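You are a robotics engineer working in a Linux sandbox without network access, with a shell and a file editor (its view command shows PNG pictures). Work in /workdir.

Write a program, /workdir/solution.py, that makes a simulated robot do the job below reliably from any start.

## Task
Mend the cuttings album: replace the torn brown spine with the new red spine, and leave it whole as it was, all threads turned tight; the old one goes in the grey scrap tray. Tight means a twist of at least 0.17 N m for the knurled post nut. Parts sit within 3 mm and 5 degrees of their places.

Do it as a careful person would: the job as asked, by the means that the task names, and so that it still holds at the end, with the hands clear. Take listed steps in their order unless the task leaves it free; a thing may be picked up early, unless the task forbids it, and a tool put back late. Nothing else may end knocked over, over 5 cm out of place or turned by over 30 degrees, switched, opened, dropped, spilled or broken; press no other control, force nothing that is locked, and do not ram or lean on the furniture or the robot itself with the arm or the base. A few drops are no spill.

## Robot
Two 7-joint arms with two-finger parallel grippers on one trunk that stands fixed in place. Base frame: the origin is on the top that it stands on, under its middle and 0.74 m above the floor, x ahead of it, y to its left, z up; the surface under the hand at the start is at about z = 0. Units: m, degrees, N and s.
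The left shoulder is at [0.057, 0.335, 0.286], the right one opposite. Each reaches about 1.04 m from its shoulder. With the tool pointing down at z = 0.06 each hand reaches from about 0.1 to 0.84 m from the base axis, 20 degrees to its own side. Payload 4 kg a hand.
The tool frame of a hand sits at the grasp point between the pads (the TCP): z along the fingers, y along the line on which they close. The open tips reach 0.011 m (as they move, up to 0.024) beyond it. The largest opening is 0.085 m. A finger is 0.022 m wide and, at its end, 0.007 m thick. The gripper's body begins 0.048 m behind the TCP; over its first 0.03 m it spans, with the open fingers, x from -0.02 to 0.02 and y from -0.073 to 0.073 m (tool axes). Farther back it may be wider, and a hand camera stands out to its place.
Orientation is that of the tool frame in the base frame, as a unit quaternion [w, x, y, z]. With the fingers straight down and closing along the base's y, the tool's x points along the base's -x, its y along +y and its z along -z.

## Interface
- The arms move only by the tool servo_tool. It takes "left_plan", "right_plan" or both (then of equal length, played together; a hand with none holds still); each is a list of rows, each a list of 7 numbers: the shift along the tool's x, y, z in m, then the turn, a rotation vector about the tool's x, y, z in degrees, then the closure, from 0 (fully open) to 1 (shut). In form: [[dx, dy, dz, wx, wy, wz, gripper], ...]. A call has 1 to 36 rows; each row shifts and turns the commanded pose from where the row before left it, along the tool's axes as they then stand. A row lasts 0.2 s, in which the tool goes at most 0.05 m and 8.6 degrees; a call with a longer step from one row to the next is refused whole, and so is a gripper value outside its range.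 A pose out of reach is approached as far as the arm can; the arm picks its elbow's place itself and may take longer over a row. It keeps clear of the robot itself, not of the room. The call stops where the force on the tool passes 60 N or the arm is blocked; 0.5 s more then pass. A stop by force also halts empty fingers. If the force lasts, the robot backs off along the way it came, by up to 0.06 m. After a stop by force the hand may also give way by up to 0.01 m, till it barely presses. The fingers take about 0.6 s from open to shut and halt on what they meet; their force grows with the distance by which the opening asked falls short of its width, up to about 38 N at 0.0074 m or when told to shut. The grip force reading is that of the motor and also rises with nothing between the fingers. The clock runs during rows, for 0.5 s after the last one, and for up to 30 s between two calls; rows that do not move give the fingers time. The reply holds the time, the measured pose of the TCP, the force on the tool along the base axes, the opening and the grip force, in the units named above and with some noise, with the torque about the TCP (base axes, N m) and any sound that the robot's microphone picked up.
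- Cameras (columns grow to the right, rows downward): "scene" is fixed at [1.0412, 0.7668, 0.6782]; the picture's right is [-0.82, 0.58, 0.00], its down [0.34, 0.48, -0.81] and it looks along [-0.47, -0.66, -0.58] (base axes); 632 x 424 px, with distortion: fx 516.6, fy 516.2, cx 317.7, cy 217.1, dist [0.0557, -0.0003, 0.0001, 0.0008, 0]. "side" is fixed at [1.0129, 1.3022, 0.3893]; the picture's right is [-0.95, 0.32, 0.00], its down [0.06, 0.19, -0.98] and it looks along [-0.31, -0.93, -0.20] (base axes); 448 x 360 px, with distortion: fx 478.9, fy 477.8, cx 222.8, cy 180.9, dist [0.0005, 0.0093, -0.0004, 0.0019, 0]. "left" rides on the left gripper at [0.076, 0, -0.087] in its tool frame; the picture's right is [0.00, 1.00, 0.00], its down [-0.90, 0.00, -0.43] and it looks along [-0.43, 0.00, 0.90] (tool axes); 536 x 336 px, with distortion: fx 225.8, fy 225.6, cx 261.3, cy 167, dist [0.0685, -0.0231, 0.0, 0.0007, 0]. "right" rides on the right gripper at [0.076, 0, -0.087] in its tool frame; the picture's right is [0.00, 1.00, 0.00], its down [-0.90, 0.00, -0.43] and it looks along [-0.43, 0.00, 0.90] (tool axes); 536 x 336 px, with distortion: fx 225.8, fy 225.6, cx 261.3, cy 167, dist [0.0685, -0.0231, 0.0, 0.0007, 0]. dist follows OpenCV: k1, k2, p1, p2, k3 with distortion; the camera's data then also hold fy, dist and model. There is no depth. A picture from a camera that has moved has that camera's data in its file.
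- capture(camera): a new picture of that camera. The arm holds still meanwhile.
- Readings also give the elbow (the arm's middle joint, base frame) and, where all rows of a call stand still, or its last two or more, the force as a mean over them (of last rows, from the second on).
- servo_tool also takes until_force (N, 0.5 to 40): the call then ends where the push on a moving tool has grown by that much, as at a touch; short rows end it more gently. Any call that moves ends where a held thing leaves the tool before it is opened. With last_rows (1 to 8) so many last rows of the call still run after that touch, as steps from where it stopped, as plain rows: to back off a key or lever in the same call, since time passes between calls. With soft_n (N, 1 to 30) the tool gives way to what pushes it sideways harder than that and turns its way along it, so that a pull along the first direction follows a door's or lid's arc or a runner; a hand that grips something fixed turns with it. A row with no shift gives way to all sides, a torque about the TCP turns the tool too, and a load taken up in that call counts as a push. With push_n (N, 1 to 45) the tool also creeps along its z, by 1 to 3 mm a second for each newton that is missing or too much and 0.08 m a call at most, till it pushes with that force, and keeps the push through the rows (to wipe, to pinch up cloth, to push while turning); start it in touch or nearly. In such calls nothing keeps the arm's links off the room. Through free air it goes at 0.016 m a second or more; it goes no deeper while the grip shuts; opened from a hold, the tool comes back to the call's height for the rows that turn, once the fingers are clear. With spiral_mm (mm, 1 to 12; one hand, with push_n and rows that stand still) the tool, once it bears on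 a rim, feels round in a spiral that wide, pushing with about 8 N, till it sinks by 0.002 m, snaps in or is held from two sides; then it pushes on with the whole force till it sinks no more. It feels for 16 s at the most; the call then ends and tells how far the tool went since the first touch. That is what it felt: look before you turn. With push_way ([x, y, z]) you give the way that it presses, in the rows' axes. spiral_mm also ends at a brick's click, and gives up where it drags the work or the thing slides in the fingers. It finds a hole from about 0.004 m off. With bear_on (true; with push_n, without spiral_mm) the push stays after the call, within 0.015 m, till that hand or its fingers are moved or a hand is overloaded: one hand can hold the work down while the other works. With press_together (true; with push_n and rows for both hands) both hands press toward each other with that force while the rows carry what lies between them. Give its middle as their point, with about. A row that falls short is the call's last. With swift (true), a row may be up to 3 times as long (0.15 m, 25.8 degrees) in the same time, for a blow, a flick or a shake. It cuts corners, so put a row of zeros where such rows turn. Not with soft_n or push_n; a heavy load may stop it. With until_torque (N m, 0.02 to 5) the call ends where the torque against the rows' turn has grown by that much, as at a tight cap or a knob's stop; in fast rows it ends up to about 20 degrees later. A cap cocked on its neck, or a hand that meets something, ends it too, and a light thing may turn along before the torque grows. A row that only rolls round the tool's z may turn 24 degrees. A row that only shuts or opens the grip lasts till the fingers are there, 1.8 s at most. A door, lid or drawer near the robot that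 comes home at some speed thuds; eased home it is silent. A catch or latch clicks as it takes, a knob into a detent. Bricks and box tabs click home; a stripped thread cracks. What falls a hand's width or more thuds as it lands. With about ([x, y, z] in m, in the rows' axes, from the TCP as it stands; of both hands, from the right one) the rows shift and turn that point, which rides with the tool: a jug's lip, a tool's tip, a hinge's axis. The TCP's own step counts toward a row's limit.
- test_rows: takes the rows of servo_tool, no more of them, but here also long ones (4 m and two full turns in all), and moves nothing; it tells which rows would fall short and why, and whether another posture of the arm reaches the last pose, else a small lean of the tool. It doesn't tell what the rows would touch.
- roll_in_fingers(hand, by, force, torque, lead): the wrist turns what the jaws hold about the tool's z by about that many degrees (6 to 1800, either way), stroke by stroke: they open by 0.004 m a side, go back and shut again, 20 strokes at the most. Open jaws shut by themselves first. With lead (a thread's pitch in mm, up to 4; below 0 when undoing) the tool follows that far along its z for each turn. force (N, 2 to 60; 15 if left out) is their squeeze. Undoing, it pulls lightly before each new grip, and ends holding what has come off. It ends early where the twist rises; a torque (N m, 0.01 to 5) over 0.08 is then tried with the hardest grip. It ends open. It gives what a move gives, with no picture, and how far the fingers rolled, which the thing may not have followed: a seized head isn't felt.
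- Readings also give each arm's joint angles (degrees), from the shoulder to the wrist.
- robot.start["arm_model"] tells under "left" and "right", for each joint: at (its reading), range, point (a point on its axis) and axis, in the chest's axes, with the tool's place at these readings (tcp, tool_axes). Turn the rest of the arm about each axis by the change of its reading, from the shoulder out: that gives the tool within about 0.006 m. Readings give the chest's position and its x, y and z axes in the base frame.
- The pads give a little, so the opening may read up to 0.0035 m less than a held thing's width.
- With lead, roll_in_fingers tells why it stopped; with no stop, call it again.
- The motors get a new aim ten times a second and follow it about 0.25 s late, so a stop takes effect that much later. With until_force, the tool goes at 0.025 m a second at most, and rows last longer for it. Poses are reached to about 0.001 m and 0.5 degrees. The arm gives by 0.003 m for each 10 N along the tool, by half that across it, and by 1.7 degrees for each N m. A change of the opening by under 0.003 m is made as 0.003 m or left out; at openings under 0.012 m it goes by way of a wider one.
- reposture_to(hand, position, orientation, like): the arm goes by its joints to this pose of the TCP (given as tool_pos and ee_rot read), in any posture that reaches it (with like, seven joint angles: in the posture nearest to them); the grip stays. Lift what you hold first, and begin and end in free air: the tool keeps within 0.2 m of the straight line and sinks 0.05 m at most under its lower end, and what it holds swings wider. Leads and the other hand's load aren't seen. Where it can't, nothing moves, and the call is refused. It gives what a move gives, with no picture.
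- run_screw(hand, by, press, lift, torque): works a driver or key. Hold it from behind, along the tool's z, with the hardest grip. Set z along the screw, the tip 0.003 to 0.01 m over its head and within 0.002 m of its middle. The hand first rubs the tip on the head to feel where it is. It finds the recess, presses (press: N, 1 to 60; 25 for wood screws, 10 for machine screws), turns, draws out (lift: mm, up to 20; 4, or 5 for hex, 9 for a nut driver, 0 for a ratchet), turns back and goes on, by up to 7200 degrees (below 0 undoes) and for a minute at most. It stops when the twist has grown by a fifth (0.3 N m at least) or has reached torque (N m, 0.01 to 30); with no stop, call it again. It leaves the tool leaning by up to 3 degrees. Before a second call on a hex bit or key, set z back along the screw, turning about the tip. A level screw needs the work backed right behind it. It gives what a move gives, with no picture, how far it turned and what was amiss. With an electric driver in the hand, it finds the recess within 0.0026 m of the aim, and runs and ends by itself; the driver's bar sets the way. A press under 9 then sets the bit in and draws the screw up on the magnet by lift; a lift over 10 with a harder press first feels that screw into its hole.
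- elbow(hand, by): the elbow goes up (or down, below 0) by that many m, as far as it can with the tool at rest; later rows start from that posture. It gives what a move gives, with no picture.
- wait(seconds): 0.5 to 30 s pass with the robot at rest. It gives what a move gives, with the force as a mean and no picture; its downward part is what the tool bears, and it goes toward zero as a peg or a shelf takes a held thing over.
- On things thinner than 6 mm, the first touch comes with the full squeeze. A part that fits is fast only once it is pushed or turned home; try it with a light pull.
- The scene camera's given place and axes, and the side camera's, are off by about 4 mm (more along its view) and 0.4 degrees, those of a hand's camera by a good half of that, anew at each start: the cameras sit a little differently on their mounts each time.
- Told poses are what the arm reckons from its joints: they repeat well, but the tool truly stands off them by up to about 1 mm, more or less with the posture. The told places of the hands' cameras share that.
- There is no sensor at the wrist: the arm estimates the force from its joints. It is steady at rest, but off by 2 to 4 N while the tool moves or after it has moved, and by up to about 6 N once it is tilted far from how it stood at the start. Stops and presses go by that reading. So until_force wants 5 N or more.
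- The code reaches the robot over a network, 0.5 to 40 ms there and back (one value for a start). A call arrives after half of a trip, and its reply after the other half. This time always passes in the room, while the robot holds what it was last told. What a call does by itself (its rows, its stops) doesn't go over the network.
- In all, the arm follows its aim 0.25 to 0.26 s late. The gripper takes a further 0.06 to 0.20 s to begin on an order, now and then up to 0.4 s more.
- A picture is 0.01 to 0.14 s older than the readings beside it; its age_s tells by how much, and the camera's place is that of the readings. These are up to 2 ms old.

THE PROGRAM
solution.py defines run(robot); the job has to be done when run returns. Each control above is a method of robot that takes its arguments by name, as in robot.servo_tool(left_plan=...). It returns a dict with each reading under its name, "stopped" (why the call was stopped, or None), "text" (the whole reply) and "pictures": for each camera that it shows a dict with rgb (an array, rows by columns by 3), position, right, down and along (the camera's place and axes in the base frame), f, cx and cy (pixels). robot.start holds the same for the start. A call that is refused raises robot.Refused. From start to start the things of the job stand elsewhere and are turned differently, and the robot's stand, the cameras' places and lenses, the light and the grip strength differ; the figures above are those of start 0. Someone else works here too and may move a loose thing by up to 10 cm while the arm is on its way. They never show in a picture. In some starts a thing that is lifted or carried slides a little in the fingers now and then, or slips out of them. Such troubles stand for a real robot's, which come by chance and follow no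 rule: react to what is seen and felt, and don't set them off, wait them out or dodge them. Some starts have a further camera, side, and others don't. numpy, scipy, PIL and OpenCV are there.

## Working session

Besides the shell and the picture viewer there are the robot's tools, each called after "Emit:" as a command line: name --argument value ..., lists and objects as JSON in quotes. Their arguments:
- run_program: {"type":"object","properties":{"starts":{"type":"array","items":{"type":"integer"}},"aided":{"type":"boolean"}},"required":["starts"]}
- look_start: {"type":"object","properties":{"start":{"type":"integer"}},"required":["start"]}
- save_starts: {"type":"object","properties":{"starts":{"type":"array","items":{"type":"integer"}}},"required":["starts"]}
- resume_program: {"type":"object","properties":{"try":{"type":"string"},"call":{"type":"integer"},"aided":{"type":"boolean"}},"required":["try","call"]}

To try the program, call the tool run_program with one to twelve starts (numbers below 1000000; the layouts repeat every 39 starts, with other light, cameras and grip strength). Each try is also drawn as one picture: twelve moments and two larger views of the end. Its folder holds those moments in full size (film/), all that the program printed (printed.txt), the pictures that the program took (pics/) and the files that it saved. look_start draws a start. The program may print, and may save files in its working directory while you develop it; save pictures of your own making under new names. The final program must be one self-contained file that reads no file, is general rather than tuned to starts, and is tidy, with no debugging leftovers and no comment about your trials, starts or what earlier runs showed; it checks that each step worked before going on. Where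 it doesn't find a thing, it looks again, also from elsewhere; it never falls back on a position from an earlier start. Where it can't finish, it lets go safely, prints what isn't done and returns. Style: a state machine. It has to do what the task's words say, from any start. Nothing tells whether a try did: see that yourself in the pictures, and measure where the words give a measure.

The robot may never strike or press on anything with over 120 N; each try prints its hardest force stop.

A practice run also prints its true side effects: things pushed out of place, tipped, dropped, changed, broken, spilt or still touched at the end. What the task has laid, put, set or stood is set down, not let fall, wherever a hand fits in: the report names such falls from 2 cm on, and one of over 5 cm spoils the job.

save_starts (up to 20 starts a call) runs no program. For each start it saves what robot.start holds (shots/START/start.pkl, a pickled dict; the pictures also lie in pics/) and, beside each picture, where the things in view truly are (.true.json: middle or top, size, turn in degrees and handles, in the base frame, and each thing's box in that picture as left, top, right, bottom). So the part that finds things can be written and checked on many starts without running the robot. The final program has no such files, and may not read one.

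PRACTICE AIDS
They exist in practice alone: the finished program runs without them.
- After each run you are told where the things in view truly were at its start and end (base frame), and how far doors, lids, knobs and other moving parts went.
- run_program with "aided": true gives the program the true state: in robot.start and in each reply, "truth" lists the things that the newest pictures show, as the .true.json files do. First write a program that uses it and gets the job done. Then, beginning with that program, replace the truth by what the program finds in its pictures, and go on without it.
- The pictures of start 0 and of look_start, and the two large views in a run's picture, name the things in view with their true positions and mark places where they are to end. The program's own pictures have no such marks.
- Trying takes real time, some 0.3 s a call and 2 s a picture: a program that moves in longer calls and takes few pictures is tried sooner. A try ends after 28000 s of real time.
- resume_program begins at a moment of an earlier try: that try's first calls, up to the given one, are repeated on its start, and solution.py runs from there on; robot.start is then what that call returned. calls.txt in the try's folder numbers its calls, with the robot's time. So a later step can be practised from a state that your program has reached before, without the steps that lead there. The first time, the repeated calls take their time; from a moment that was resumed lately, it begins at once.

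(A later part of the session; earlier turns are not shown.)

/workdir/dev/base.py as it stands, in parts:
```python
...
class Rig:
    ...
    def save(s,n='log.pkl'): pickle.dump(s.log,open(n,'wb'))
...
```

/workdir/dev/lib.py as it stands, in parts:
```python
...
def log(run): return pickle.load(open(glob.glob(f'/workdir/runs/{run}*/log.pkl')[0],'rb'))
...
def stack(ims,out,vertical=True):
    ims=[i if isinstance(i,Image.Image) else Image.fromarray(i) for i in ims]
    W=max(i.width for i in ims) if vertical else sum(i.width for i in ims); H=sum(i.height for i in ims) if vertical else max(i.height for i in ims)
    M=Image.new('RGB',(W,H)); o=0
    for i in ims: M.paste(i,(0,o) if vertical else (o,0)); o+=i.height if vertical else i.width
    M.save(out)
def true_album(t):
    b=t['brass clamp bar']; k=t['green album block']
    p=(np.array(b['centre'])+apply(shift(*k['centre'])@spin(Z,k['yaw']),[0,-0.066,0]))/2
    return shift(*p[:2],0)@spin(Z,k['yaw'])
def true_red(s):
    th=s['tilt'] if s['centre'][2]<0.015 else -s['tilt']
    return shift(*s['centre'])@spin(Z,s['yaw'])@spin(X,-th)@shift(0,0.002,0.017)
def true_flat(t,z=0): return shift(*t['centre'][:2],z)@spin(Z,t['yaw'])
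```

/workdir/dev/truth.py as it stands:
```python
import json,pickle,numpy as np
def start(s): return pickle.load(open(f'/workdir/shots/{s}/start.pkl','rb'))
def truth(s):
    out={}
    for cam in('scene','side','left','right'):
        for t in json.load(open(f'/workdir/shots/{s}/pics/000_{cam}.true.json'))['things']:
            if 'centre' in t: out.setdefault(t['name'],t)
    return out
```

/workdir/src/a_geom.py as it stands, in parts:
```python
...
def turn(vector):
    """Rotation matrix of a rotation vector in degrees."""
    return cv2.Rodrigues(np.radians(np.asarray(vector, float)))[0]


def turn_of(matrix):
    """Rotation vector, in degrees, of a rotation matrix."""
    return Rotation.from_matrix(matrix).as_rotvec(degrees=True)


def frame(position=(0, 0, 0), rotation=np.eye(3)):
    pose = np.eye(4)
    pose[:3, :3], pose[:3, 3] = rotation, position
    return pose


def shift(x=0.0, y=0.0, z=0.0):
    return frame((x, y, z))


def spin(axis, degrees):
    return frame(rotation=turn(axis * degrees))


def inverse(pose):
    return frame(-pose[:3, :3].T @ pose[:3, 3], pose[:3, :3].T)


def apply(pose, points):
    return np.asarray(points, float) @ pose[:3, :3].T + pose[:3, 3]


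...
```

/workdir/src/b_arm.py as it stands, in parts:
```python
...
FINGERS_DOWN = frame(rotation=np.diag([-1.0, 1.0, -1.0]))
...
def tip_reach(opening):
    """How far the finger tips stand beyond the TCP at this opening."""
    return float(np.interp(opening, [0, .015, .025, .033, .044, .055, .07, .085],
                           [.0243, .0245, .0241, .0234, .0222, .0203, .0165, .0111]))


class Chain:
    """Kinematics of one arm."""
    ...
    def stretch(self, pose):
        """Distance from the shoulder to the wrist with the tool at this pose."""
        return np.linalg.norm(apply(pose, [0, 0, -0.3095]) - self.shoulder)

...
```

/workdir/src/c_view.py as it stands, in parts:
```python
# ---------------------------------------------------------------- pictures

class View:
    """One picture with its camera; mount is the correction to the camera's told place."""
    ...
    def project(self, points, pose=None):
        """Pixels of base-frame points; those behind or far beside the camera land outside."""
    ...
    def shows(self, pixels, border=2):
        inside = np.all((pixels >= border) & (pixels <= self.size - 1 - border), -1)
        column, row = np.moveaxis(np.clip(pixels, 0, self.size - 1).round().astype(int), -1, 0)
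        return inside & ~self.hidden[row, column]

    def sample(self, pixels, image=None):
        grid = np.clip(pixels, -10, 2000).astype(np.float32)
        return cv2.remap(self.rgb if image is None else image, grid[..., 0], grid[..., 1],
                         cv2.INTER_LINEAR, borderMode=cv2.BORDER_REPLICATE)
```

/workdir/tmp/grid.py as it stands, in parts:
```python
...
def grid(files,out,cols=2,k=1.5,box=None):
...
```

Emit:
resume_program --try "005_start6" --call 32 --aided true

```text
start 6: the program ran to its end; ended at 365 s after 52 calls; force stops 0; side effects: none; picture: runs/009_start6/film.png
truly, at the start (base frame, m): green album block middle [0.429, 0.124, 0.03], turned 91.0 degrees; new red spine middle [0.519, 0.417, 0.026], turned 91.0 degrees; packing strip middle [0.495, 0.125, 0.043], turned 91.0 degrees; brass clamp bar middle [0.495, 0.125, 0.05], turned 91.0 degrees; knurled post nut middle [0.496, 0.05, 0.059], turned 91.0 degrees; knurled post nut middle [0.494, 0.2, 0.059], turned 91.0 degrees; torn brown spine middle [0.497, 0.125, 0.023], turned 91.0 degrees; grey scrap tray top [0.538, -0.222, 0.004], turned 99.0 degrees; grey scrap tray middle [0.538, -0.222, 0.015], turned 99.0 degrees; album leaflet middle [0.197, 0.027, 0.133], turned 98.0 degrees; spine rest middle [0.517, 0.417, 0.018], turned 91.0 degrees; small yellow t-shirt middle [0.302, -0.403, 0.043], its own corners (two of the hem, then the upper outer ends) [[0.364, -0.415, 0.007], [0.285, -0.428, 0.007], [0.278, -0.335, 0.026], [0.357, -0.46, 0.006]], the middle of its top edge [0.211, -0.349, 0.006], 15% lying open; small linen hamper middle [0.305, -0.402, 0.045], turned 90.0 degrees
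truly, at the end (base frame, m): green album block middle [0.429, 0.124, 0.03], turned 91.0 degrees; new red spine middle [0.519, 0.417, 0.026], turned 91.0 degrees; packing strip middle [0.495, 0.125, 0.043], turned 91.0 degrees; brass clamp bar middle [0.495, 0.125, 0.05], turned 91.0 degrees; knurled post nut middle [0.496, 0.05, 0.059], turned 91.0 degrees; knurled post nut middle [0.494, 0.2, 0.061], turned -87.0 degrees; torn brown spine middle [0.497, 0.125, 0.023], turned 91.0 degrees; grey scrap tray top [0.538, -0.222, 0.004], turned 99.0 degrees; spine rest middle [0.517, 0.417, 0.018], turned 91.0 degrees; small yellow t-shirt middle [0.302, -0.403, 0.043], its own corners (two of the hem, then the upper outer ends) [[0.364, -0.415, 0.007], [0.285, -0.428, 0.007], [0.278, -0.335, 0.026], [0.357, -0.46, 0.006]], the middle of its top edge [0.211, -0.349, 0.006], 15% lying open; small linen hamper middle [0.305, -0.402, 0.045], turned 90.0 degrees; album leaflet middle [0.197, 0.027, 0.133], turned 98.0 degrees; birch parts tray middle [0.46, 0.24, -0.259], turned 90.0 degrees; grey scrap tray middle [0.538, -0.222, 0.015], turned 99.0 degrees; walnut parts tray middle [0.43, -0.005, -0.259], turned 90.0 degrees; red patch lead middle [0.394, 0.599, 0.003]
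(0.003, 0) stopped in row 5 (le [0.4969 0.1995 0.0881] [-0.8 -0.4  2.8] [([0.497, 0.2, 0.065], -52.0, 1)]
   up [0.4967 0.1996 0.0923] [-0.4 -0.5  1.8] [([0.497, 0.2, 0.069], -52.0, 1)]
(0, 0.003) stopped in row 5 (le [0.4939 0.2024 0.088 ] [-1.6 -0.3  3.3] [([0.494, 0.202, 0.065], -52.0, 1)]
   up [0.4935 0.2024 0.0923] [-0.9 -0.8  1. ] [([0.493, 0.203, 0.069], -52.0, 1)]
(0.002, 0) stopped in row 4 (le [0.4953 0.1992 0.0871] [-3.5 -0.6  0.4] [([0.495, 0.2, 0.064], -52.0, 0)]
   up [0.4953 0.1993 0.0919] [-1.5  0.   0.4] [([0.495, 0.2, 0.069], -52.0, 0)]
(0, -0.002) stopped in row 5 (le [0.4939 0.1972 0.088 ] [-1.7  0.2  0.9] [([0.494, 0.198, 0.065], -53.0, 1)]
   up [0.4935 0.1973 0.0921] [-1.   0.3 -0.9] [([0.494, 0.198, 0.069], -53.0, 1)]
(0.0012, 0) stopped in row 5 (le [0.4951 0.1994 0.0873] [-0.7  0.  -0.3] [([0.495, 0.2, 0.064], -60.0, 0)]
   up [0.4962 0.1988 0.0935] [ 0.  -0.8  0.2] [([0.496, 0.2, 0.071], -60.0, 0)]
(0, 0.0012) stopped in row 4 (le [0.4941 0.2003 0.0873] [-0.2 -1.4  1.1] [([0.494, 0.201, 0.064], -60.0, 0)]
   up [0.4949 0.1999 0.0937] [-0.9 -0.8  0.3] [([0.494, 0.2, 0.071], -60.0, 0)]
(0, 0) stopped in row 4 (le [0.4932 0.2008 0.0873] [-1.4  1.7  1. ] [([0.493, 0.201, 0.064], -58.0, 0)]
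   up [0.4942 0.1997 0.0927] [-0.2  0.7 -1.9] [([0.495, 0.2, 0.069], -58.0, 0)]
touch         l t=150.1 p=[0.4955 0.1995 0.0882] e=[0. 0. 0.] F=[-0.8  0.2 -0.6] T=[-0.03, -0.07, 0.15] w=0.0242 g=20.0 J=[  26   35   15  103  -12   43 -142] sw=-7
['fingers rolled: 1030.0', 'strokes: 6']
rolled        l t=215.1 p=[0.4942 0.2003 0.0867] e=[0. 0. 0.] F=[-0.7 -1.   1.4] T=[0.24, -0.37, 0.08] w=0.0371 g=0.0 J=[-14  46 -49 101  42  53 120] sw=35
[([0.494, 0.2, 0.061], -7.0, 0)]
['fingers rolled: 780.0', 'strokes: 5']
rolled        l t=274.1 p=[0.494  0.1998 0.0843] e=[0. 0. 0.] F=[-0.2 -0.5  0. ] T=[0.12, -0.22, 0.14] w=0.0371 g=0.1 J=[-18  51 -59 101  52  59 172] sw=44
[([0.494, 0.2, 0.059], -67.0, 0)]
['fingers rolled: 143.0', 'strokes: 3', 'stopped: the twist at the wrist rose to the torque asked for']
rolled        l t=299.3 p=[0.494  0.2001 0.0833] e=[0. 0. 0.] F=[-2.7 -0.5  0.5] T=[0.08, -0.55, 0.06] w=0.0363 g=0.0 J=[ -7  42 -37 102  33  47  96] sw=25
[([0.494, 0.2, 0.059], 147.0, 0)]
['fingers rolled: -850.0', 'strokes: 7']
rolled        l t=364.7 p=[0.4931 0.1996 0.0856] e=[0. 0. 0.] F=[-1.3  0.4  0.7] T=[-0.03, -0.16, 0.3] w=0.0371 g=0.1 J=[  48   43   48  104  -39   52 -151] sw=-30
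[([0.494, 0.2, 0.061], -87.0, 0)]
```

```bash
cd /workdir && cat runs/006_start14/printed.txt | cut -c1-250; cat > dev/reach.py <<'EOF'
exec(open('/workdir/dev/lib.py').read())
for s in range(39):
    st=start(s); t=truth(s); ch={k:Chain(st,k) for k in('left','right')}
    if 'new red spine' not in t: print(s,'no red'); continue
    A=true_album(t); S=true_red(t['new red spine']); th=-np.degrees(np.arcsin(S[2,1])); goal=A@shift(z=0.040)
    def G(d,lam,x): return shift(x,0.020,0)@spin(X,d)@shift(0,-0.022,-0.006)@spin(Y,lam)@shift(z=0.0222)@FINGERS_DOWN
    row=[]
    for d in ([0] if th<20 else [0,6,12,18,24]):
        best=None
        for lam in (0,-5,5,-10,10,-15,15,-20,20):
            ds=[ch['left'].stretch(shift(z=z)@P@G(d,lam,0)) for P in (S,goal) for z in (0,0.035)]
            if best is None: first=(ds[0],ds[1],ds[3])
            best=1
            if min(ds)>0.255 and max(ds)<0.726: best=lam; break
            best='-'
        row.append(f'd{d}:{first[0]:.2f}/{first[2]:.3f} lam {best}')
    print(s,'th %3.0f'%th,' | '.join(row),' R %.3f'%ch['right'].stretch(goal@shift(z=0.05)@FINGERS_DOWN))
EOF
python3 dev/reach.py
```

```text
album         l t=3.1 p=[ 0.4913 -0.0917  0.1703] e=[-0.8 -0.2  0.3] F=[ 1.5  0.4 -0.4] T=[-0.01, 0.22, 0.11] w=0.0851 g=0.0 J=[ 34  49 -24  61  18  74 142] sw=20
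album         l t=6.2 p=[ 0.4918 -0.0918  0.1701] e=[-0.3 -0.3  0.1] F=[ 0.7 -0.4  0. ] T=[0.06, 0.22, 0.11] w=0.0851 g=0.1 J=[43 47 -3 61  2 73 62] sw=4
th 40 
touch         l t=19.7 p=[0.5847 0.2608 0.034 ] e=[ 2.2 -0.1  3.4] F=[ 1.3 -0.4  6.4] T=[0.03, -0.43, 0.11] w=0.0544 g=0.9 J=[  8  73   1  38  -1 101  90] sw=2
depth [-0.2172 -0.0105  2.9526]
closed        l t=21.7 p=[0.5835 0.261  0.0332] e=[1.  0.1 3.8] F=[-1.5 -1.   7.9] T=[0.18, -0.34, 0.05] w=0.044 g=40.1 J=[  7  73   1  39  -1 101  90] sw=2
depth [-0.2695  0.5732  4.2855]
None
lifted        l t=23.1 p=[0.5826 0.261  0.0694] e=[ 0.1  0.1 -0. ] F=[-2.1  0.1 -1. ] T=[-0.08, -0.18, 0.02] w=0.044 g=40.2 J=[  7  70   0  38   0 105  90] sw=3
[{'name': 'new red spine', 'centre': [0.564, 0.263, 0.043], 'size': [0.24, 0.044, 0.034], 'yaw': -97.0, 'tilt': 41, 'foot_top_z': [0.016, 0.071]}]
None
level         l t=24.8 p=[0.5823 0.261  0.0999] e=[-0.2  0.1 -0.1] F=[ 0.2  0.9 -1.4] T=[-0.14, 0.06, 0.03] w=0.044 g=40.9 J=[ 6 42 -1 86  1 52 89] sw=2
[{'name': 'new red spine', 'centre': [0.581, 0.261, 0.068], 'size': [0.24, 0.044, 0.034], 'yaw': -97.0, 'tilt': 8, 'foot_top_z': [0.048, 0.088]}]
0 th -17 d0:0.64/0.620 lam 0  R 0.738
1 th  -0 d0:0.46/0.617 lam 0  R 0.667
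2 th  33 d0:0.73/0.592 lam 10 | d6:0.70/0.625 lam 0 | d12:0.67/0.656 lam 0 | d18:0.64/0.686 lam 0 | d24:0.61/0.715 lam 0  R 0.672
3 th  26 d0:0.50/0.724 lam 0 | d6:0.47/0.747 lam 10 | d12:0.44/0.770 lam 15 | d18:0.41/0.792 lam 20 | d24:0.38/0.814 lam -  R 0.656
4 th  33 d0:0.33/0.567 lam 0 | d6:0.36/0.599 lam 0 | d12:0.39/0.630 lam 0 | d18:0.43/0.660 lam 0 | d24:0.46/0.688 lam 0  R 0.658
5 th  -8 d0:0.57/0.517 lam 0  R 0.690
6 th  -0 d0:0.47/0.496 lam 0  R 0.640
7 th  -4 d0:0.53/0.563 lam 0  R 0.623
8 th  -0 d0:0.46/0.671 lam 0  R 0.673
9 th  33 d0:0.72/0.565 lam 0 | d6:0.69/0.598 lam 0 | d12:0.66/0.629 lam 0 | d18:0.62/0.659 lam 0 | d24:0.59/0.688 lam 0  R 0.647
10 th -10 d0:0.54/0.537 lam 0  R 0.662
11 th  33 d0:0.69/0.699 lam 0 | d6:0.66/0.727 lam 5 | d12:0.63/0.755 lam 15 | d18:0.60/0.782 lam - | d24:0.57/0.808 lam -  R 0.738
12 th  -0 d0:0.44/0.621 lam 0  R 0.711
13 th  -4 d0:0.45/0.652 lam 0  R 0.708
14 th  40 d0:0.73/0.678 lam - | d6:0.70/0.708 lam 0 | d12:0.67/0.738 lam 10 | d18:0.64/0.766 lam 20 | d24:0.61/0.793 lam -  R 0.556
15 th  -6 d0:0.55/0.564 lam 0  R 0.572
16 th  33 d0:0.35/0.619 lam 0 | d6:0.38/0.650 lam 0 | d12:0.41/0.681 lam 0 | d18:0.44/0.711 lam 0 | d24:0.47/0.739 lam 15  R 0.707
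17 th  33 d0:0.73/0.648 lam -15 | d6:0.70/0.681 lam 0 | d12:0.67/0.712 lam 0 | d18:0.64/0.743 lam - | d24:0.61/0.772 lam -  R 0.628
18 th  33 d0:0.37/0.750 lam 10 | d6:0.40/0.774 lam 15 | d12:0.42/0.798 lam 20 | d18:0.45/0.821 lam - | d24:0.48/0.844 lam -  R 0.663
19 th  -0 d0:0.40/0.478 lam 0  R 0.667
20 th  -0 d0:0.45/0.639 lam 0  R 0.669
21 th  -6 d0:0.42/0.635 lam 0  R 0.671
22 th -18 d0:0.14/0.300 lam -  R 0.583
23 th  40 d0:0.25/0.774 lam - | d6:0.27/0.803 lam - | d12:0.29/0.832 lam - | d18:0.32/0.860 lam - | d24:0.34/0.887 lam -  R 0.675
24 th  -0 d0:0.44/0.634 lam 0  R 0.754
25 th  -0 d0:0.21/0.324 lam -  R 0.610
26 th -17 d0:0.62/0.646 lam 0  R 0.750
27 th  -0 d0:0.46/0.569 lam 0  R 0.705
28 th  -0 d0:0.44/0.658 lam 0  R 0.764
29 th  33 d0:0.30/0.584 lam 0 | d6:0.33/0.616 lam 0 | d12:0.36/0.647 lam 0 | d18:0.39/0.677 lam 0 | d24:0.42/0.705 lam 0  R 0.571
30 th  -6 d0:0.55/0.721 lam 0  R 0.668
31 th  40 d0:0.72/0.693 lam 0 | d6:0.69/0.709 lam 0 | d12:0.66/0.726 lam 5 | d18:0.63/0.744 lam 5 | d24:0.60/0.761 lam 10  R 0.648
32 th  -0 d0:0.45/0.695 lam 0  R 0.730
33 th  40 d0:0.70/0.620 lam 0 | d6:0.67/0.652 lam 0 | d12:0.64/0.683 lam 0 | d18:0.61/0.714 lam 0 | d24:0.58/0.742 lam 20  R 0.607
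34 th  40 d0:0.77/0.661 lam - | d6:0.74/0.690 lam - | d12:0.71/0.719 lam 0 | d18:0.68/0.748 lam 15 | d24:0.65/0.775 lam -  R 0.693
35 th  -6 d0:0.44/0.563 lam 0  R 0.565
36 th -15 d0:0.30/0.662 lam 0  R 0.647
37 th  -0 d0:0.47/0.705 lam 0  R 0.701
38 th  -0 d0:0.46/0.680 lam 0  R 0.650
```

```bash
cd /workdir && cat > dev/tents.py <<'EOF'
exec(open('/workdir/dev/lib.py').read())
ims=[]
for s in [2,3,4,9,11,14,16,17,18,23,29,31,33,34,22,25,0,26,36,6]:
    t=truth(s); A=true_album(t); S=true_red(t['new red spine']); th=-np.degrees(np.arcsin(S[2,1]))
    im=Image.new('RGB',(400,330),'white'); d=ImageDraw.Draw(im)
    def px(p): return [(200-(q[1]-0.1)*340, 310-(q[0]+0.12)*340) for q in np.atleast_2d(p)]
    def rect(F,x0,x1,y0,y1,c,z=0): d.polygon(px(apply(F,[[x0,y0,z],[x1,y0,z],[x1,y1,z],[x0,y1,z]])),outline=c)
    for k,v in t.items():
        if 'size' in v and len(v['size'])==3 and k not in('new red spine','packing strip','brass clamp bar','knurled post nut') and v['centre'][2]>0:
            a,b=v['size'][0]/2,v['size'][1]/2; rect(true_flat(v),-a,a,-b,b,{'spine rest':'orange','green album block':'green'}.get(k,'grey'))
    rect(true_flat(t['spine rest']),-.11,.11,-.013,.013,'orange')
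    rect(S,-.12,.12,-.024,.02,'red'); d.line(px(apply(S,[[-.12,-.024,-.034],[.12,-.024,-.034]])),fill='black',width=2)
    for p in ([.057,.335,0],[.057,-.335,0]): u=px(p)[0]; d.ellipse([u[0]-15,u[1]-15,u[0]+15,u[1]+15],outline='blue')
    d.text((3,3),f'{s} th {th:.0f}',fill='black'); ims.append(im)
M=Image.new('RGB',(2000,1320))
for i,im in enumerate(ims): M.paste(im,(i%5*400,i//5*330))
M.save('tmp/a.png')
EOF
python3 dev/tents.py
```

```text
(no output)
```

View /workdir/tmp/a.png

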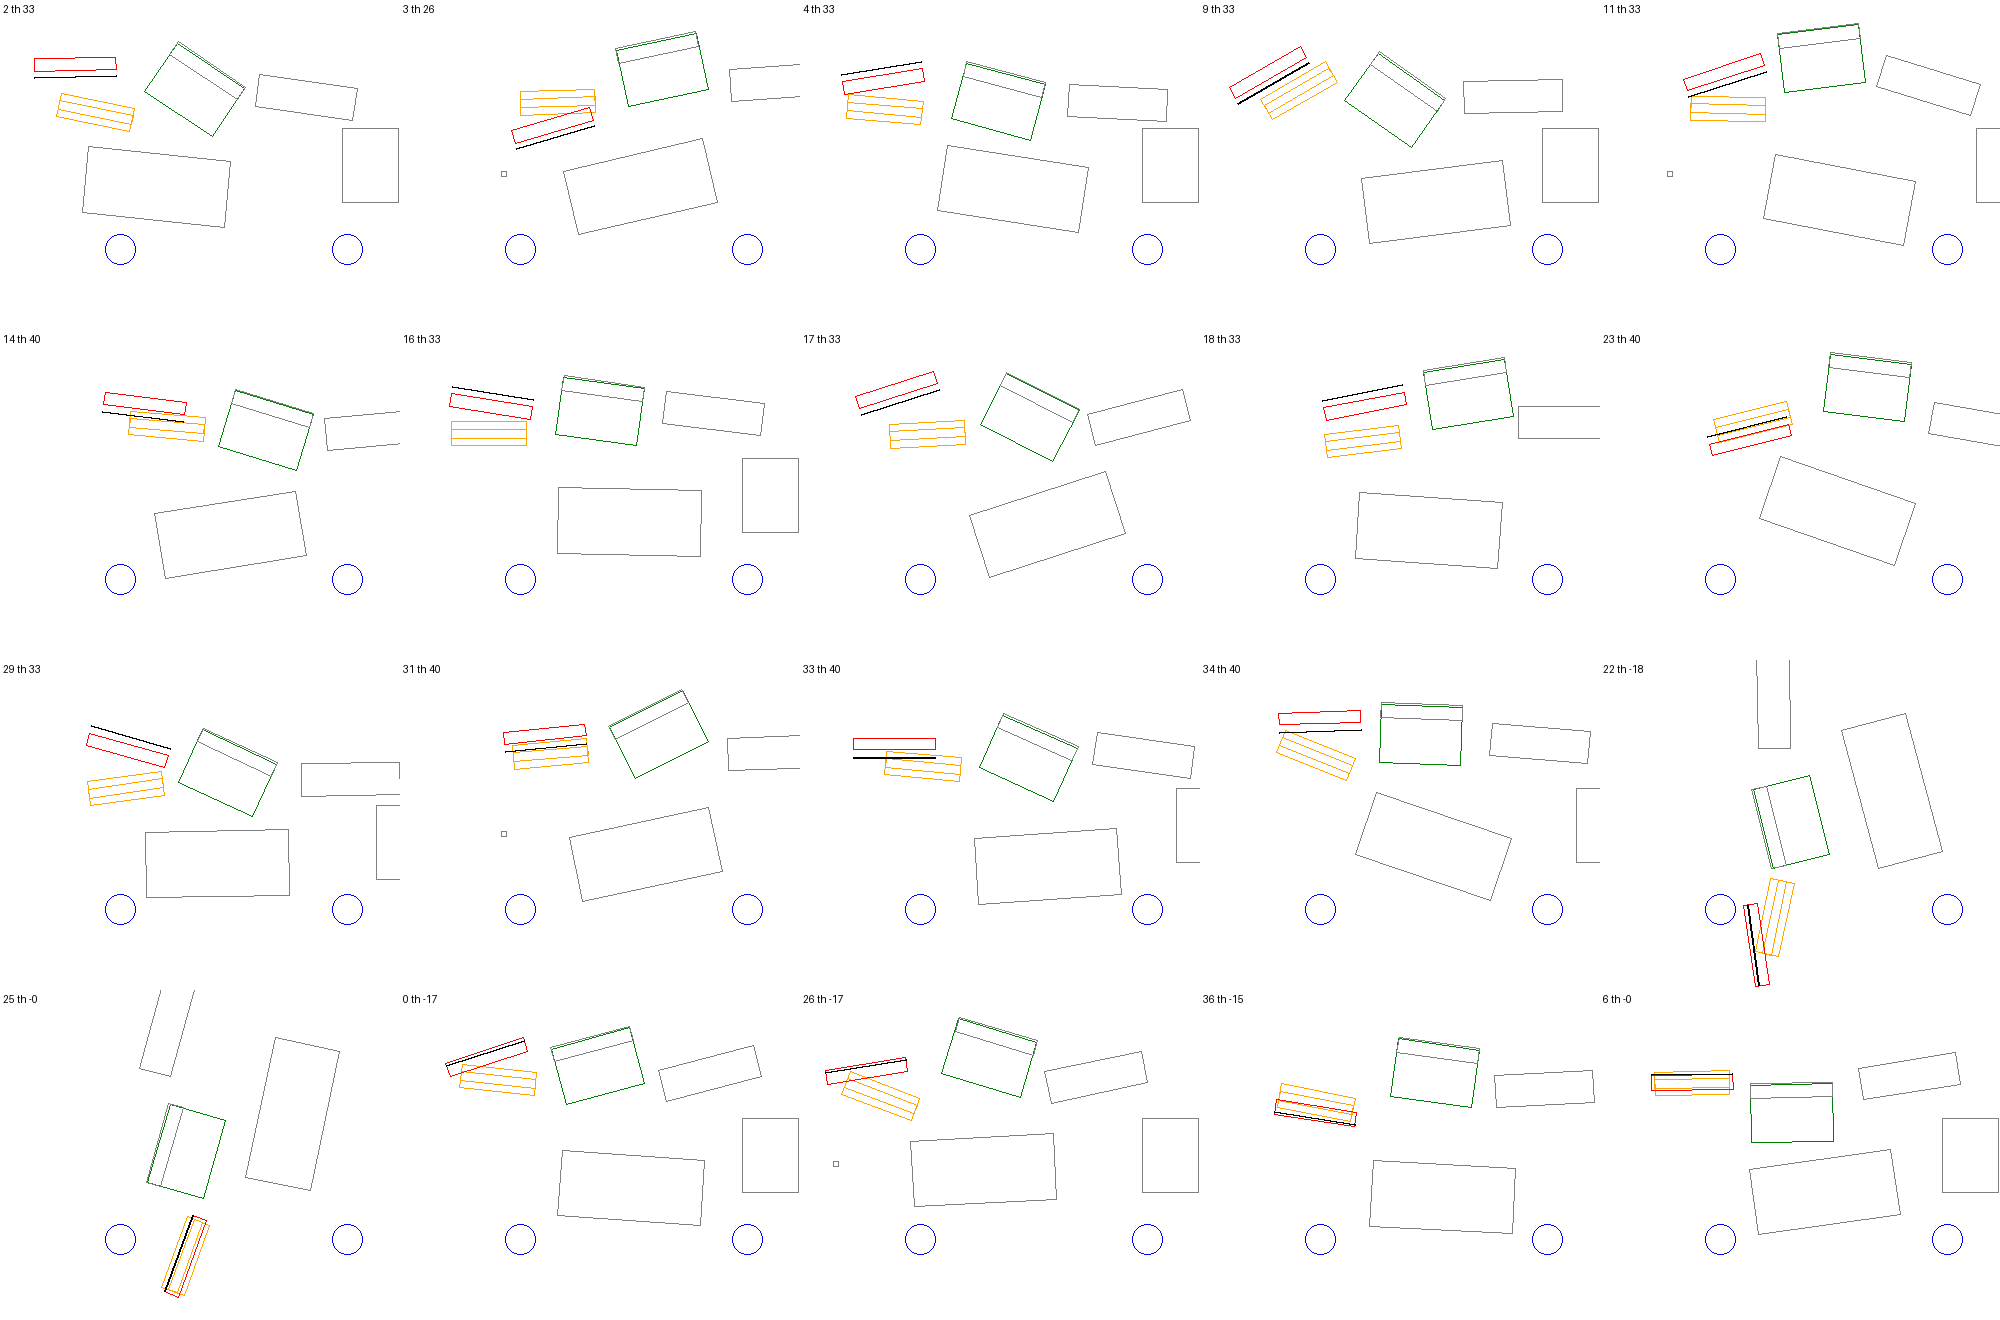

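```bash
cd /workdir && cat > dev/col.py <<'EOF'
exec(open('/workdir/dev/lib.py').read())
import matplotlib; matplotlib.use('Agg'); import matplotlib.pyplot as plt
def uv(c): c=np.asarray(c,float)+8; return np.stack([np.log(c[...,0]/c[...,1]),np.log(c[...,1]/c[...,2]),np.log(c[...,1])],-1)
def wood(v):
    q=uv(v.rgb[::4,::4]).reshape(-1,3); m=(q[:,0]>0.08)&(q[:,0]<0.45)&(q[:,1]>0.1)&(q[:,1]<0.65)&(v.rgb[::4,::4,0].ravel()<250)&(q[:,2]>4.3)
    q=q[m]; q=q[q[:,2]>np.percentile(q[:,2],40)]
    return np.median(q,0)
D={}
def add(k,v,P,w):
    px=v.project(P); ok=v.shows(px,4)
    if ok.sum()<1: return
    c=v.sample(px[ok][None])[0]
    for x in uv(c): D.setdefault(k,[]).append(np.r_[x,x-w])
def one(v,t,hand):
    w=wood(v); D.setdefault('woodref',[]).append(np.r_[w,0,0,0])
    A=true_album(t); 
    def vis(P):
        px=v.project(P); return P[(px[:,1]<195)] if hand else P
    add('label',v,vis(apply(A,[[-.04,.07,.032],[.04,.104,.032],[0,.105,.032]])),w)
    add('cover',v,vis(apply(A,[[x,y,.032] for x in(-.09,.08,.1) for y in(.05,.13)])),w)
    if hand:
        add('brass',v,vis(apply(A,[[x,0,.054] for x in(-.04,0,.04)])),w)
        add('brown',v,vis(apply(A,[[x,0.017,.04] for x in(-.115,.115)])),w)
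    add('wood',v,vis(apply(A,[[x,y,0] for x in(-.15,0,.15) for y in(-.05,.19)])),w)
    if 'new red spine' in t: add('red',v,vis(apply(true_red(t['new red spine']),[[x,-.002,0] for x in(-.025,0,.025)])),w)
    if 'grey scrap tray' in t: add('tray',v,vis(apply(true_flat(t['grey scrap tray']),[[x,0,.015] for x in(-.1,0,.1)])),w)
for s in range(39):
    st=start(s); t=truth(s)
    for c,p in st['pictures'].items():
        if c!='side': one(View(p),t,c in('left','right'))
fig,ax=plt.subplots(2,2,figsize=(18,14))
col=dict(label='grey',cover='g',brass='gold',brown='saddlebrown',wood='orange',red='r',tray='b',woodref='k')
for k,q in D.items():
    q=np.array(q)
    ax[0,0].plot(q[:,0],q[:,1],'.',c=col[k]); ax[0,1].plot(q[:,3],q[:,4],'.',c=col[k]); ax[1,0].plot(q[:,0],q[:,2],'.',c=col[k]); ax[1,1].plot(q[:,3],q[:,5],'.',c=col[k])
for a in ax.ravel(): a.grid()
plt.tight_layout(); plt.savefig('tmp/a.png',dpi=80)
EOF
python3 dev/col.py
```

```text
Traceback (most recent call last):
  File "/workdir/dev/col.py", line 2, in <module>
    import matplotlib; matplotlib.use('Agg'); import matplotlib.pyplot as plt
    ^^^^^^^^^^^^^^^^^
ModuleNotFoundError: No module named 'matplotlib'
```

```bash
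cd /workdir && cat >> dev/lib.py <<'EOF'
def scatter(D,ij,xr,yr,col,size=700):
    im=Image.new('RGB',(size,size),'white'); d=ImageDraw.Draw(im)
    f=lambda x,y:((x-xr[0])/(xr[1]-xr[0])*size,(yr[1]-y)/(yr[1]-yr[0])*size)
    for r,ax in((xr,0),(yr,1)):
        st=0.2 if r[1]-r[0]<3.5 else 0.5
        for g in np.arange(np.ceil(r[0]/st)*st,r[1],st):
            a,b=(f(g,yr[0]),f(g,yr[1])) if ax==0 else (f(xr[0],g),f(xr[1],g)); d.line([a,b],fill=(220,220,220)); d.text((a[0]+1,a[1]-11),'%.1f'%g,fill='black')
    for k,q in D.items():
        for p in q: u,v=f(p[ij[0]],p[ij[1]]); d.ellipse([u-1.5,v-1.5,u+1.5,v+1.5],fill=col[k])
    return im
EOF
python3 - <<'EOF'
s=open('/workdir/dev/col.py').read()
s=s.replace("import matplotlib; matplotlib.use('Agg'); import matplotlib.pyplot as plt\n","")
s=s[:s.index('fig,ax')]+'''col=dict(label='grey',cover='green',brass='gold',brown='saddlebrown',wood='orange',red='red',tray='blue',woodref='black')
stack([scatter(D,(0,1),(-.8,1.6),(-.6,1.8),col,800),scatter(D,(3,4),(-1,1.4),(-1,1.4),col,800)],'tmp/a.png',False)
'''
open('/workdir/dev/col.py','w').write(s)
EOF
python3 dev/col.py
```

```text
(no output)
```

View /workdir/tmp/a.png

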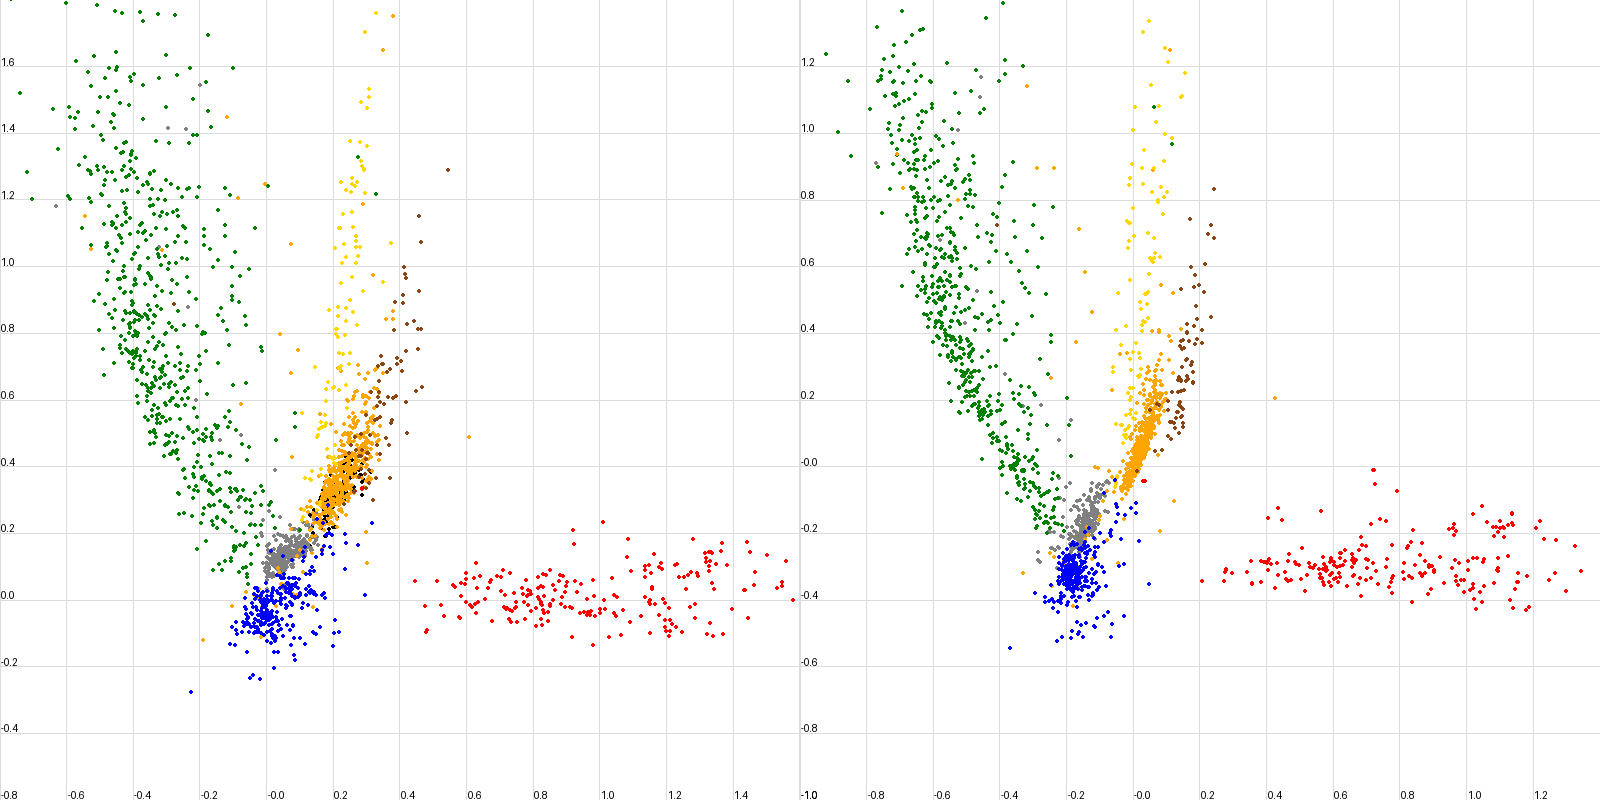

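```bash
cd /workdir && cat > src/c_view.py <<'EOF'
# ---------------------------------------------------------------- pictures

def ramp(value, zero, one):
    return np.clip((value - zero) / (one - zero), 0, 1)


def materials(rgb):
    """How well each pixel fits each material, judged against the colour of the table's wood."""
    red, green, blue = np.moveaxis(np.log(cv2.GaussianBlur(rgb, (0, 0), 0.7) + 8), -1, 0)
    warm, yellow = red - green, green - blue
    wood = (warm > 0.08) & (warm < 0.45) & (yellow > 0.1) & (yellow < 0.65) & (green > 4.3) & (rgb[..., 0] < 250)
    table = [0.2, 0.33, 5.0]
    if wood.mean() > 0.03:
        wood &= green >= np.percentile(green[wood], 40)
        table = [np.median(channel[wood]) for channel in (warm, yellow, green)]
    warm, yellow, level = warm - table[0], yellow - table[1], green - table[2]
    colourless = ramp(warm, -0.03, -0.08) * ramp(warm, -0.34, -0.27)
    maps = {
        "green": ramp(warm, -0.22, -0.32) * ramp(yellow, -0.2, -0.05),
        "pale": colourless * ramp(yellow, 0.2, 0.05) * ramp(level, -1.2, -0.8),
        "grey": colourless * ramp(yellow, -0.1, -0.2) * ramp(level, 0.0, -0.3),
        "brass": ramp(warm - 0.33 * yellow, -0.025, -0.07) * ramp(warm, -0.14, -0.08) * ramp(yellow, -0.1, 0.0)
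                 * ramp(level, -1.7, -1.3),
        "brown": ramp(warm - 0.2 * yellow, 0.04, 0.08) * ramp(warm - yellow, 0.35, 0.2) * ramp(level, -1.9, -1.5),
        "red": ramp(warm - yellow, 0.3, 0.5) * ramp(warm, 0.1, 0.25),
    }
    maps["cover"] = np.maximum(maps["green"], ramp(level, -0.6, -0.9) * ramp(warm, 0.0, -0.08))
    maps["gilt"] = (1 - maps["red"]) * ramp(level, -1.4, -1.0)
    return {name: value.astype(np.float32) for name, value in maps.items()}


def corners(box):
    return np.array(list(itertools.product(*box)))


def finger_boxes(opening):
    """Boxes round the fingers and their links, in the tool frame."""
    half, tip = opening / 2, tip_reach(opening)
    boxes = [((-0.0125, 0.0125), (half - 0.001, half + 0.010), (tip - 0.045, tip + 0.001)),
             ((-0.016, 0.016), (half + 0.002, half + 0.032), (tip - 0.06, tip - 0.03)),
             ((-0.021, 0.021), (min(half, 0.018) - 0.006, 0.075), (-0.07, tip - 0.046))]
    return [(x, (side * y[0], side * y[1]), z) for x, y, z in boxes for side in (1, -1)]


class View:
    """One picture with its camera; mount is the correction to the camera's told place."""

    def __init__(self, picture, mount=np.eye(4)):
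        self.rgb = np.asarray(picture["rgb"], np.float32)
        axes = np.c_[picture["right"], picture["down"], picture["along"]]
        self.told, self.mount = frame(picture["position"], turn(turn_of(axes))), mount
        self.focal = np.array([picture["f"], picture.get("fy", picture["f"])])
        self.centre = np.array([picture["cx"], picture["cy"]])
        self.dist = np.asarray(picture.get("dist", np.zeros(5)), float)
        self.size = np.array(self.rgb.shape[1::-1])
        self.hidden = np.zeros(self.rgb.shape[:2], np.uint8)
        self.materials = materials(self.rgb)

    @property
    def pose(self):
        return self.told @ self.mount

    def hide(self, pose, boxes):
        for box in boxes:
            outline = cv2.convexHull(self.project(apply(pose, corners(box))).round().astype(np.int32))
            cv2.fillConvexPoly(self.hidden, outline, 1)
        return self

    def project(self, points):
        """Pixels of base-frame points; those behind the camera land far outside."""
        local = apply(inverse(self.pose), points)
        depth = np.maximum(local[..., 2], 1e-3)
        x, y = local[..., 0] / depth, local[..., 1] / depth
        r2 = np.minimum(x * x + y * y, 2.5)
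        k1, k2, p1, p2, k3 = self.dist
        scale = 1 + r2 * (k1 + r2 * (k2 + r2 * k3))
        bent = np.stack([x * scale + 2 * p1 * x * y + p2 * (r2 + 2 * x * x),
                         y * scale + 2 * p2 * x * y + p1 * (r2 + 2 * y * y)], -1)
        return np.where(local[..., 2:] > 0.005, bent * self.focal + self.centre, -1e4)

    def shows(self, pixels, border=2):
        inside = np.all((pixels >= border) & (pixels <= self.size - 1 - border), -1)
        column, row = np.moveaxis(np.clip(pixels, 0, self.size - 1).round().astype(int), -1, 0)
        return inside & (self.hidden[row, column] == 0)

    def sample(self, pixels, material=None):
        """Colours, or the fit to a material, at a two-dimensional array of pixels."""
        grid = np.clip(pixels, -10, 2000).astype(np.float32)
        return cv2.remap(self.materials[material] if material else self.rgb, grid[..., 0], grid[..., 1],
                         cv2.INTER_LINEAR, borderMode=cv2.BORDER_REPLICATE)


EOF
cat > dev/v1.py <<'EOF'
exec(open('/workdir/dev/lib.py').read())
def tool_of(p):
    r=p['read']; s=p['cam']; w,x,y,z=r[s+'_ee_rot']; return frame(r[s+'_tool_pos'],Rotation.from_quat([x,y,z,w]).as_matrix()),r[s+'_grip_width']
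def view(p,mount=np.eye(4)):
    v=View(p,mount)
    if p.get('cam') in('left','right'): T,w=tool_of(p); v.hide(T,finger_boxes(w))
    return v
COL=dict(cover=(0,90,0),green=(0,255,0),pale=(255,255,255),grey=(0,0,255),brass=(255,220,0),brown=(150,70,20),red=(255,0,0))
def classes(v):
    im=np.zeros_like(v.rgb)+50
    for k,c in COL.items(): m=v.materials[k][...,None]; im=im*(1-m)+m*np.array(c)
    return im.astype(np.uint8)
def outline(v):
    im=v.rgb.astype(np.uint8).copy(); e=cv2.morphologyEx(v.hidden,cv2.MORPH_GRADIENT,np.ones((2,2)))>0; im[e]=(0,255,255); return im
def sheet(ims,cols,out,k=1.0):
    ims=[i if isinstance(i,Image.Image) else Image.fromarray(i) for i in ims]
    if k!=1: ims=[i.resize((int(i.width*k),int(i.height*k)),Image.LANCZOS) for i in ims]
    W=max(i.width for i in ims);H=max(i.height for i in ims); M=Image.new('RGB',(W*cols,H*((len(ims)+cols-1)//cols)))
    for j,i in enumerate(ims): M.paste(i,(j%cols*W,j//cols*H))
    M.save(out)
EOF
python3 - <<'EOF'
exec(open('/workdir/dev/v1.py').read())
L=log('005'); P=[L[i] for i in(0,5,14,24,27)]+[log('006_start14')[i] for i in (2,8)]+[log('006_start3')[0]]
ims=[]
for p in P: v=view(p); ims+= [outline(v),classes(v)]
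sheet(ims,4,'tmp/a.png',0.93)
EOF
```

```text
(no output)
```

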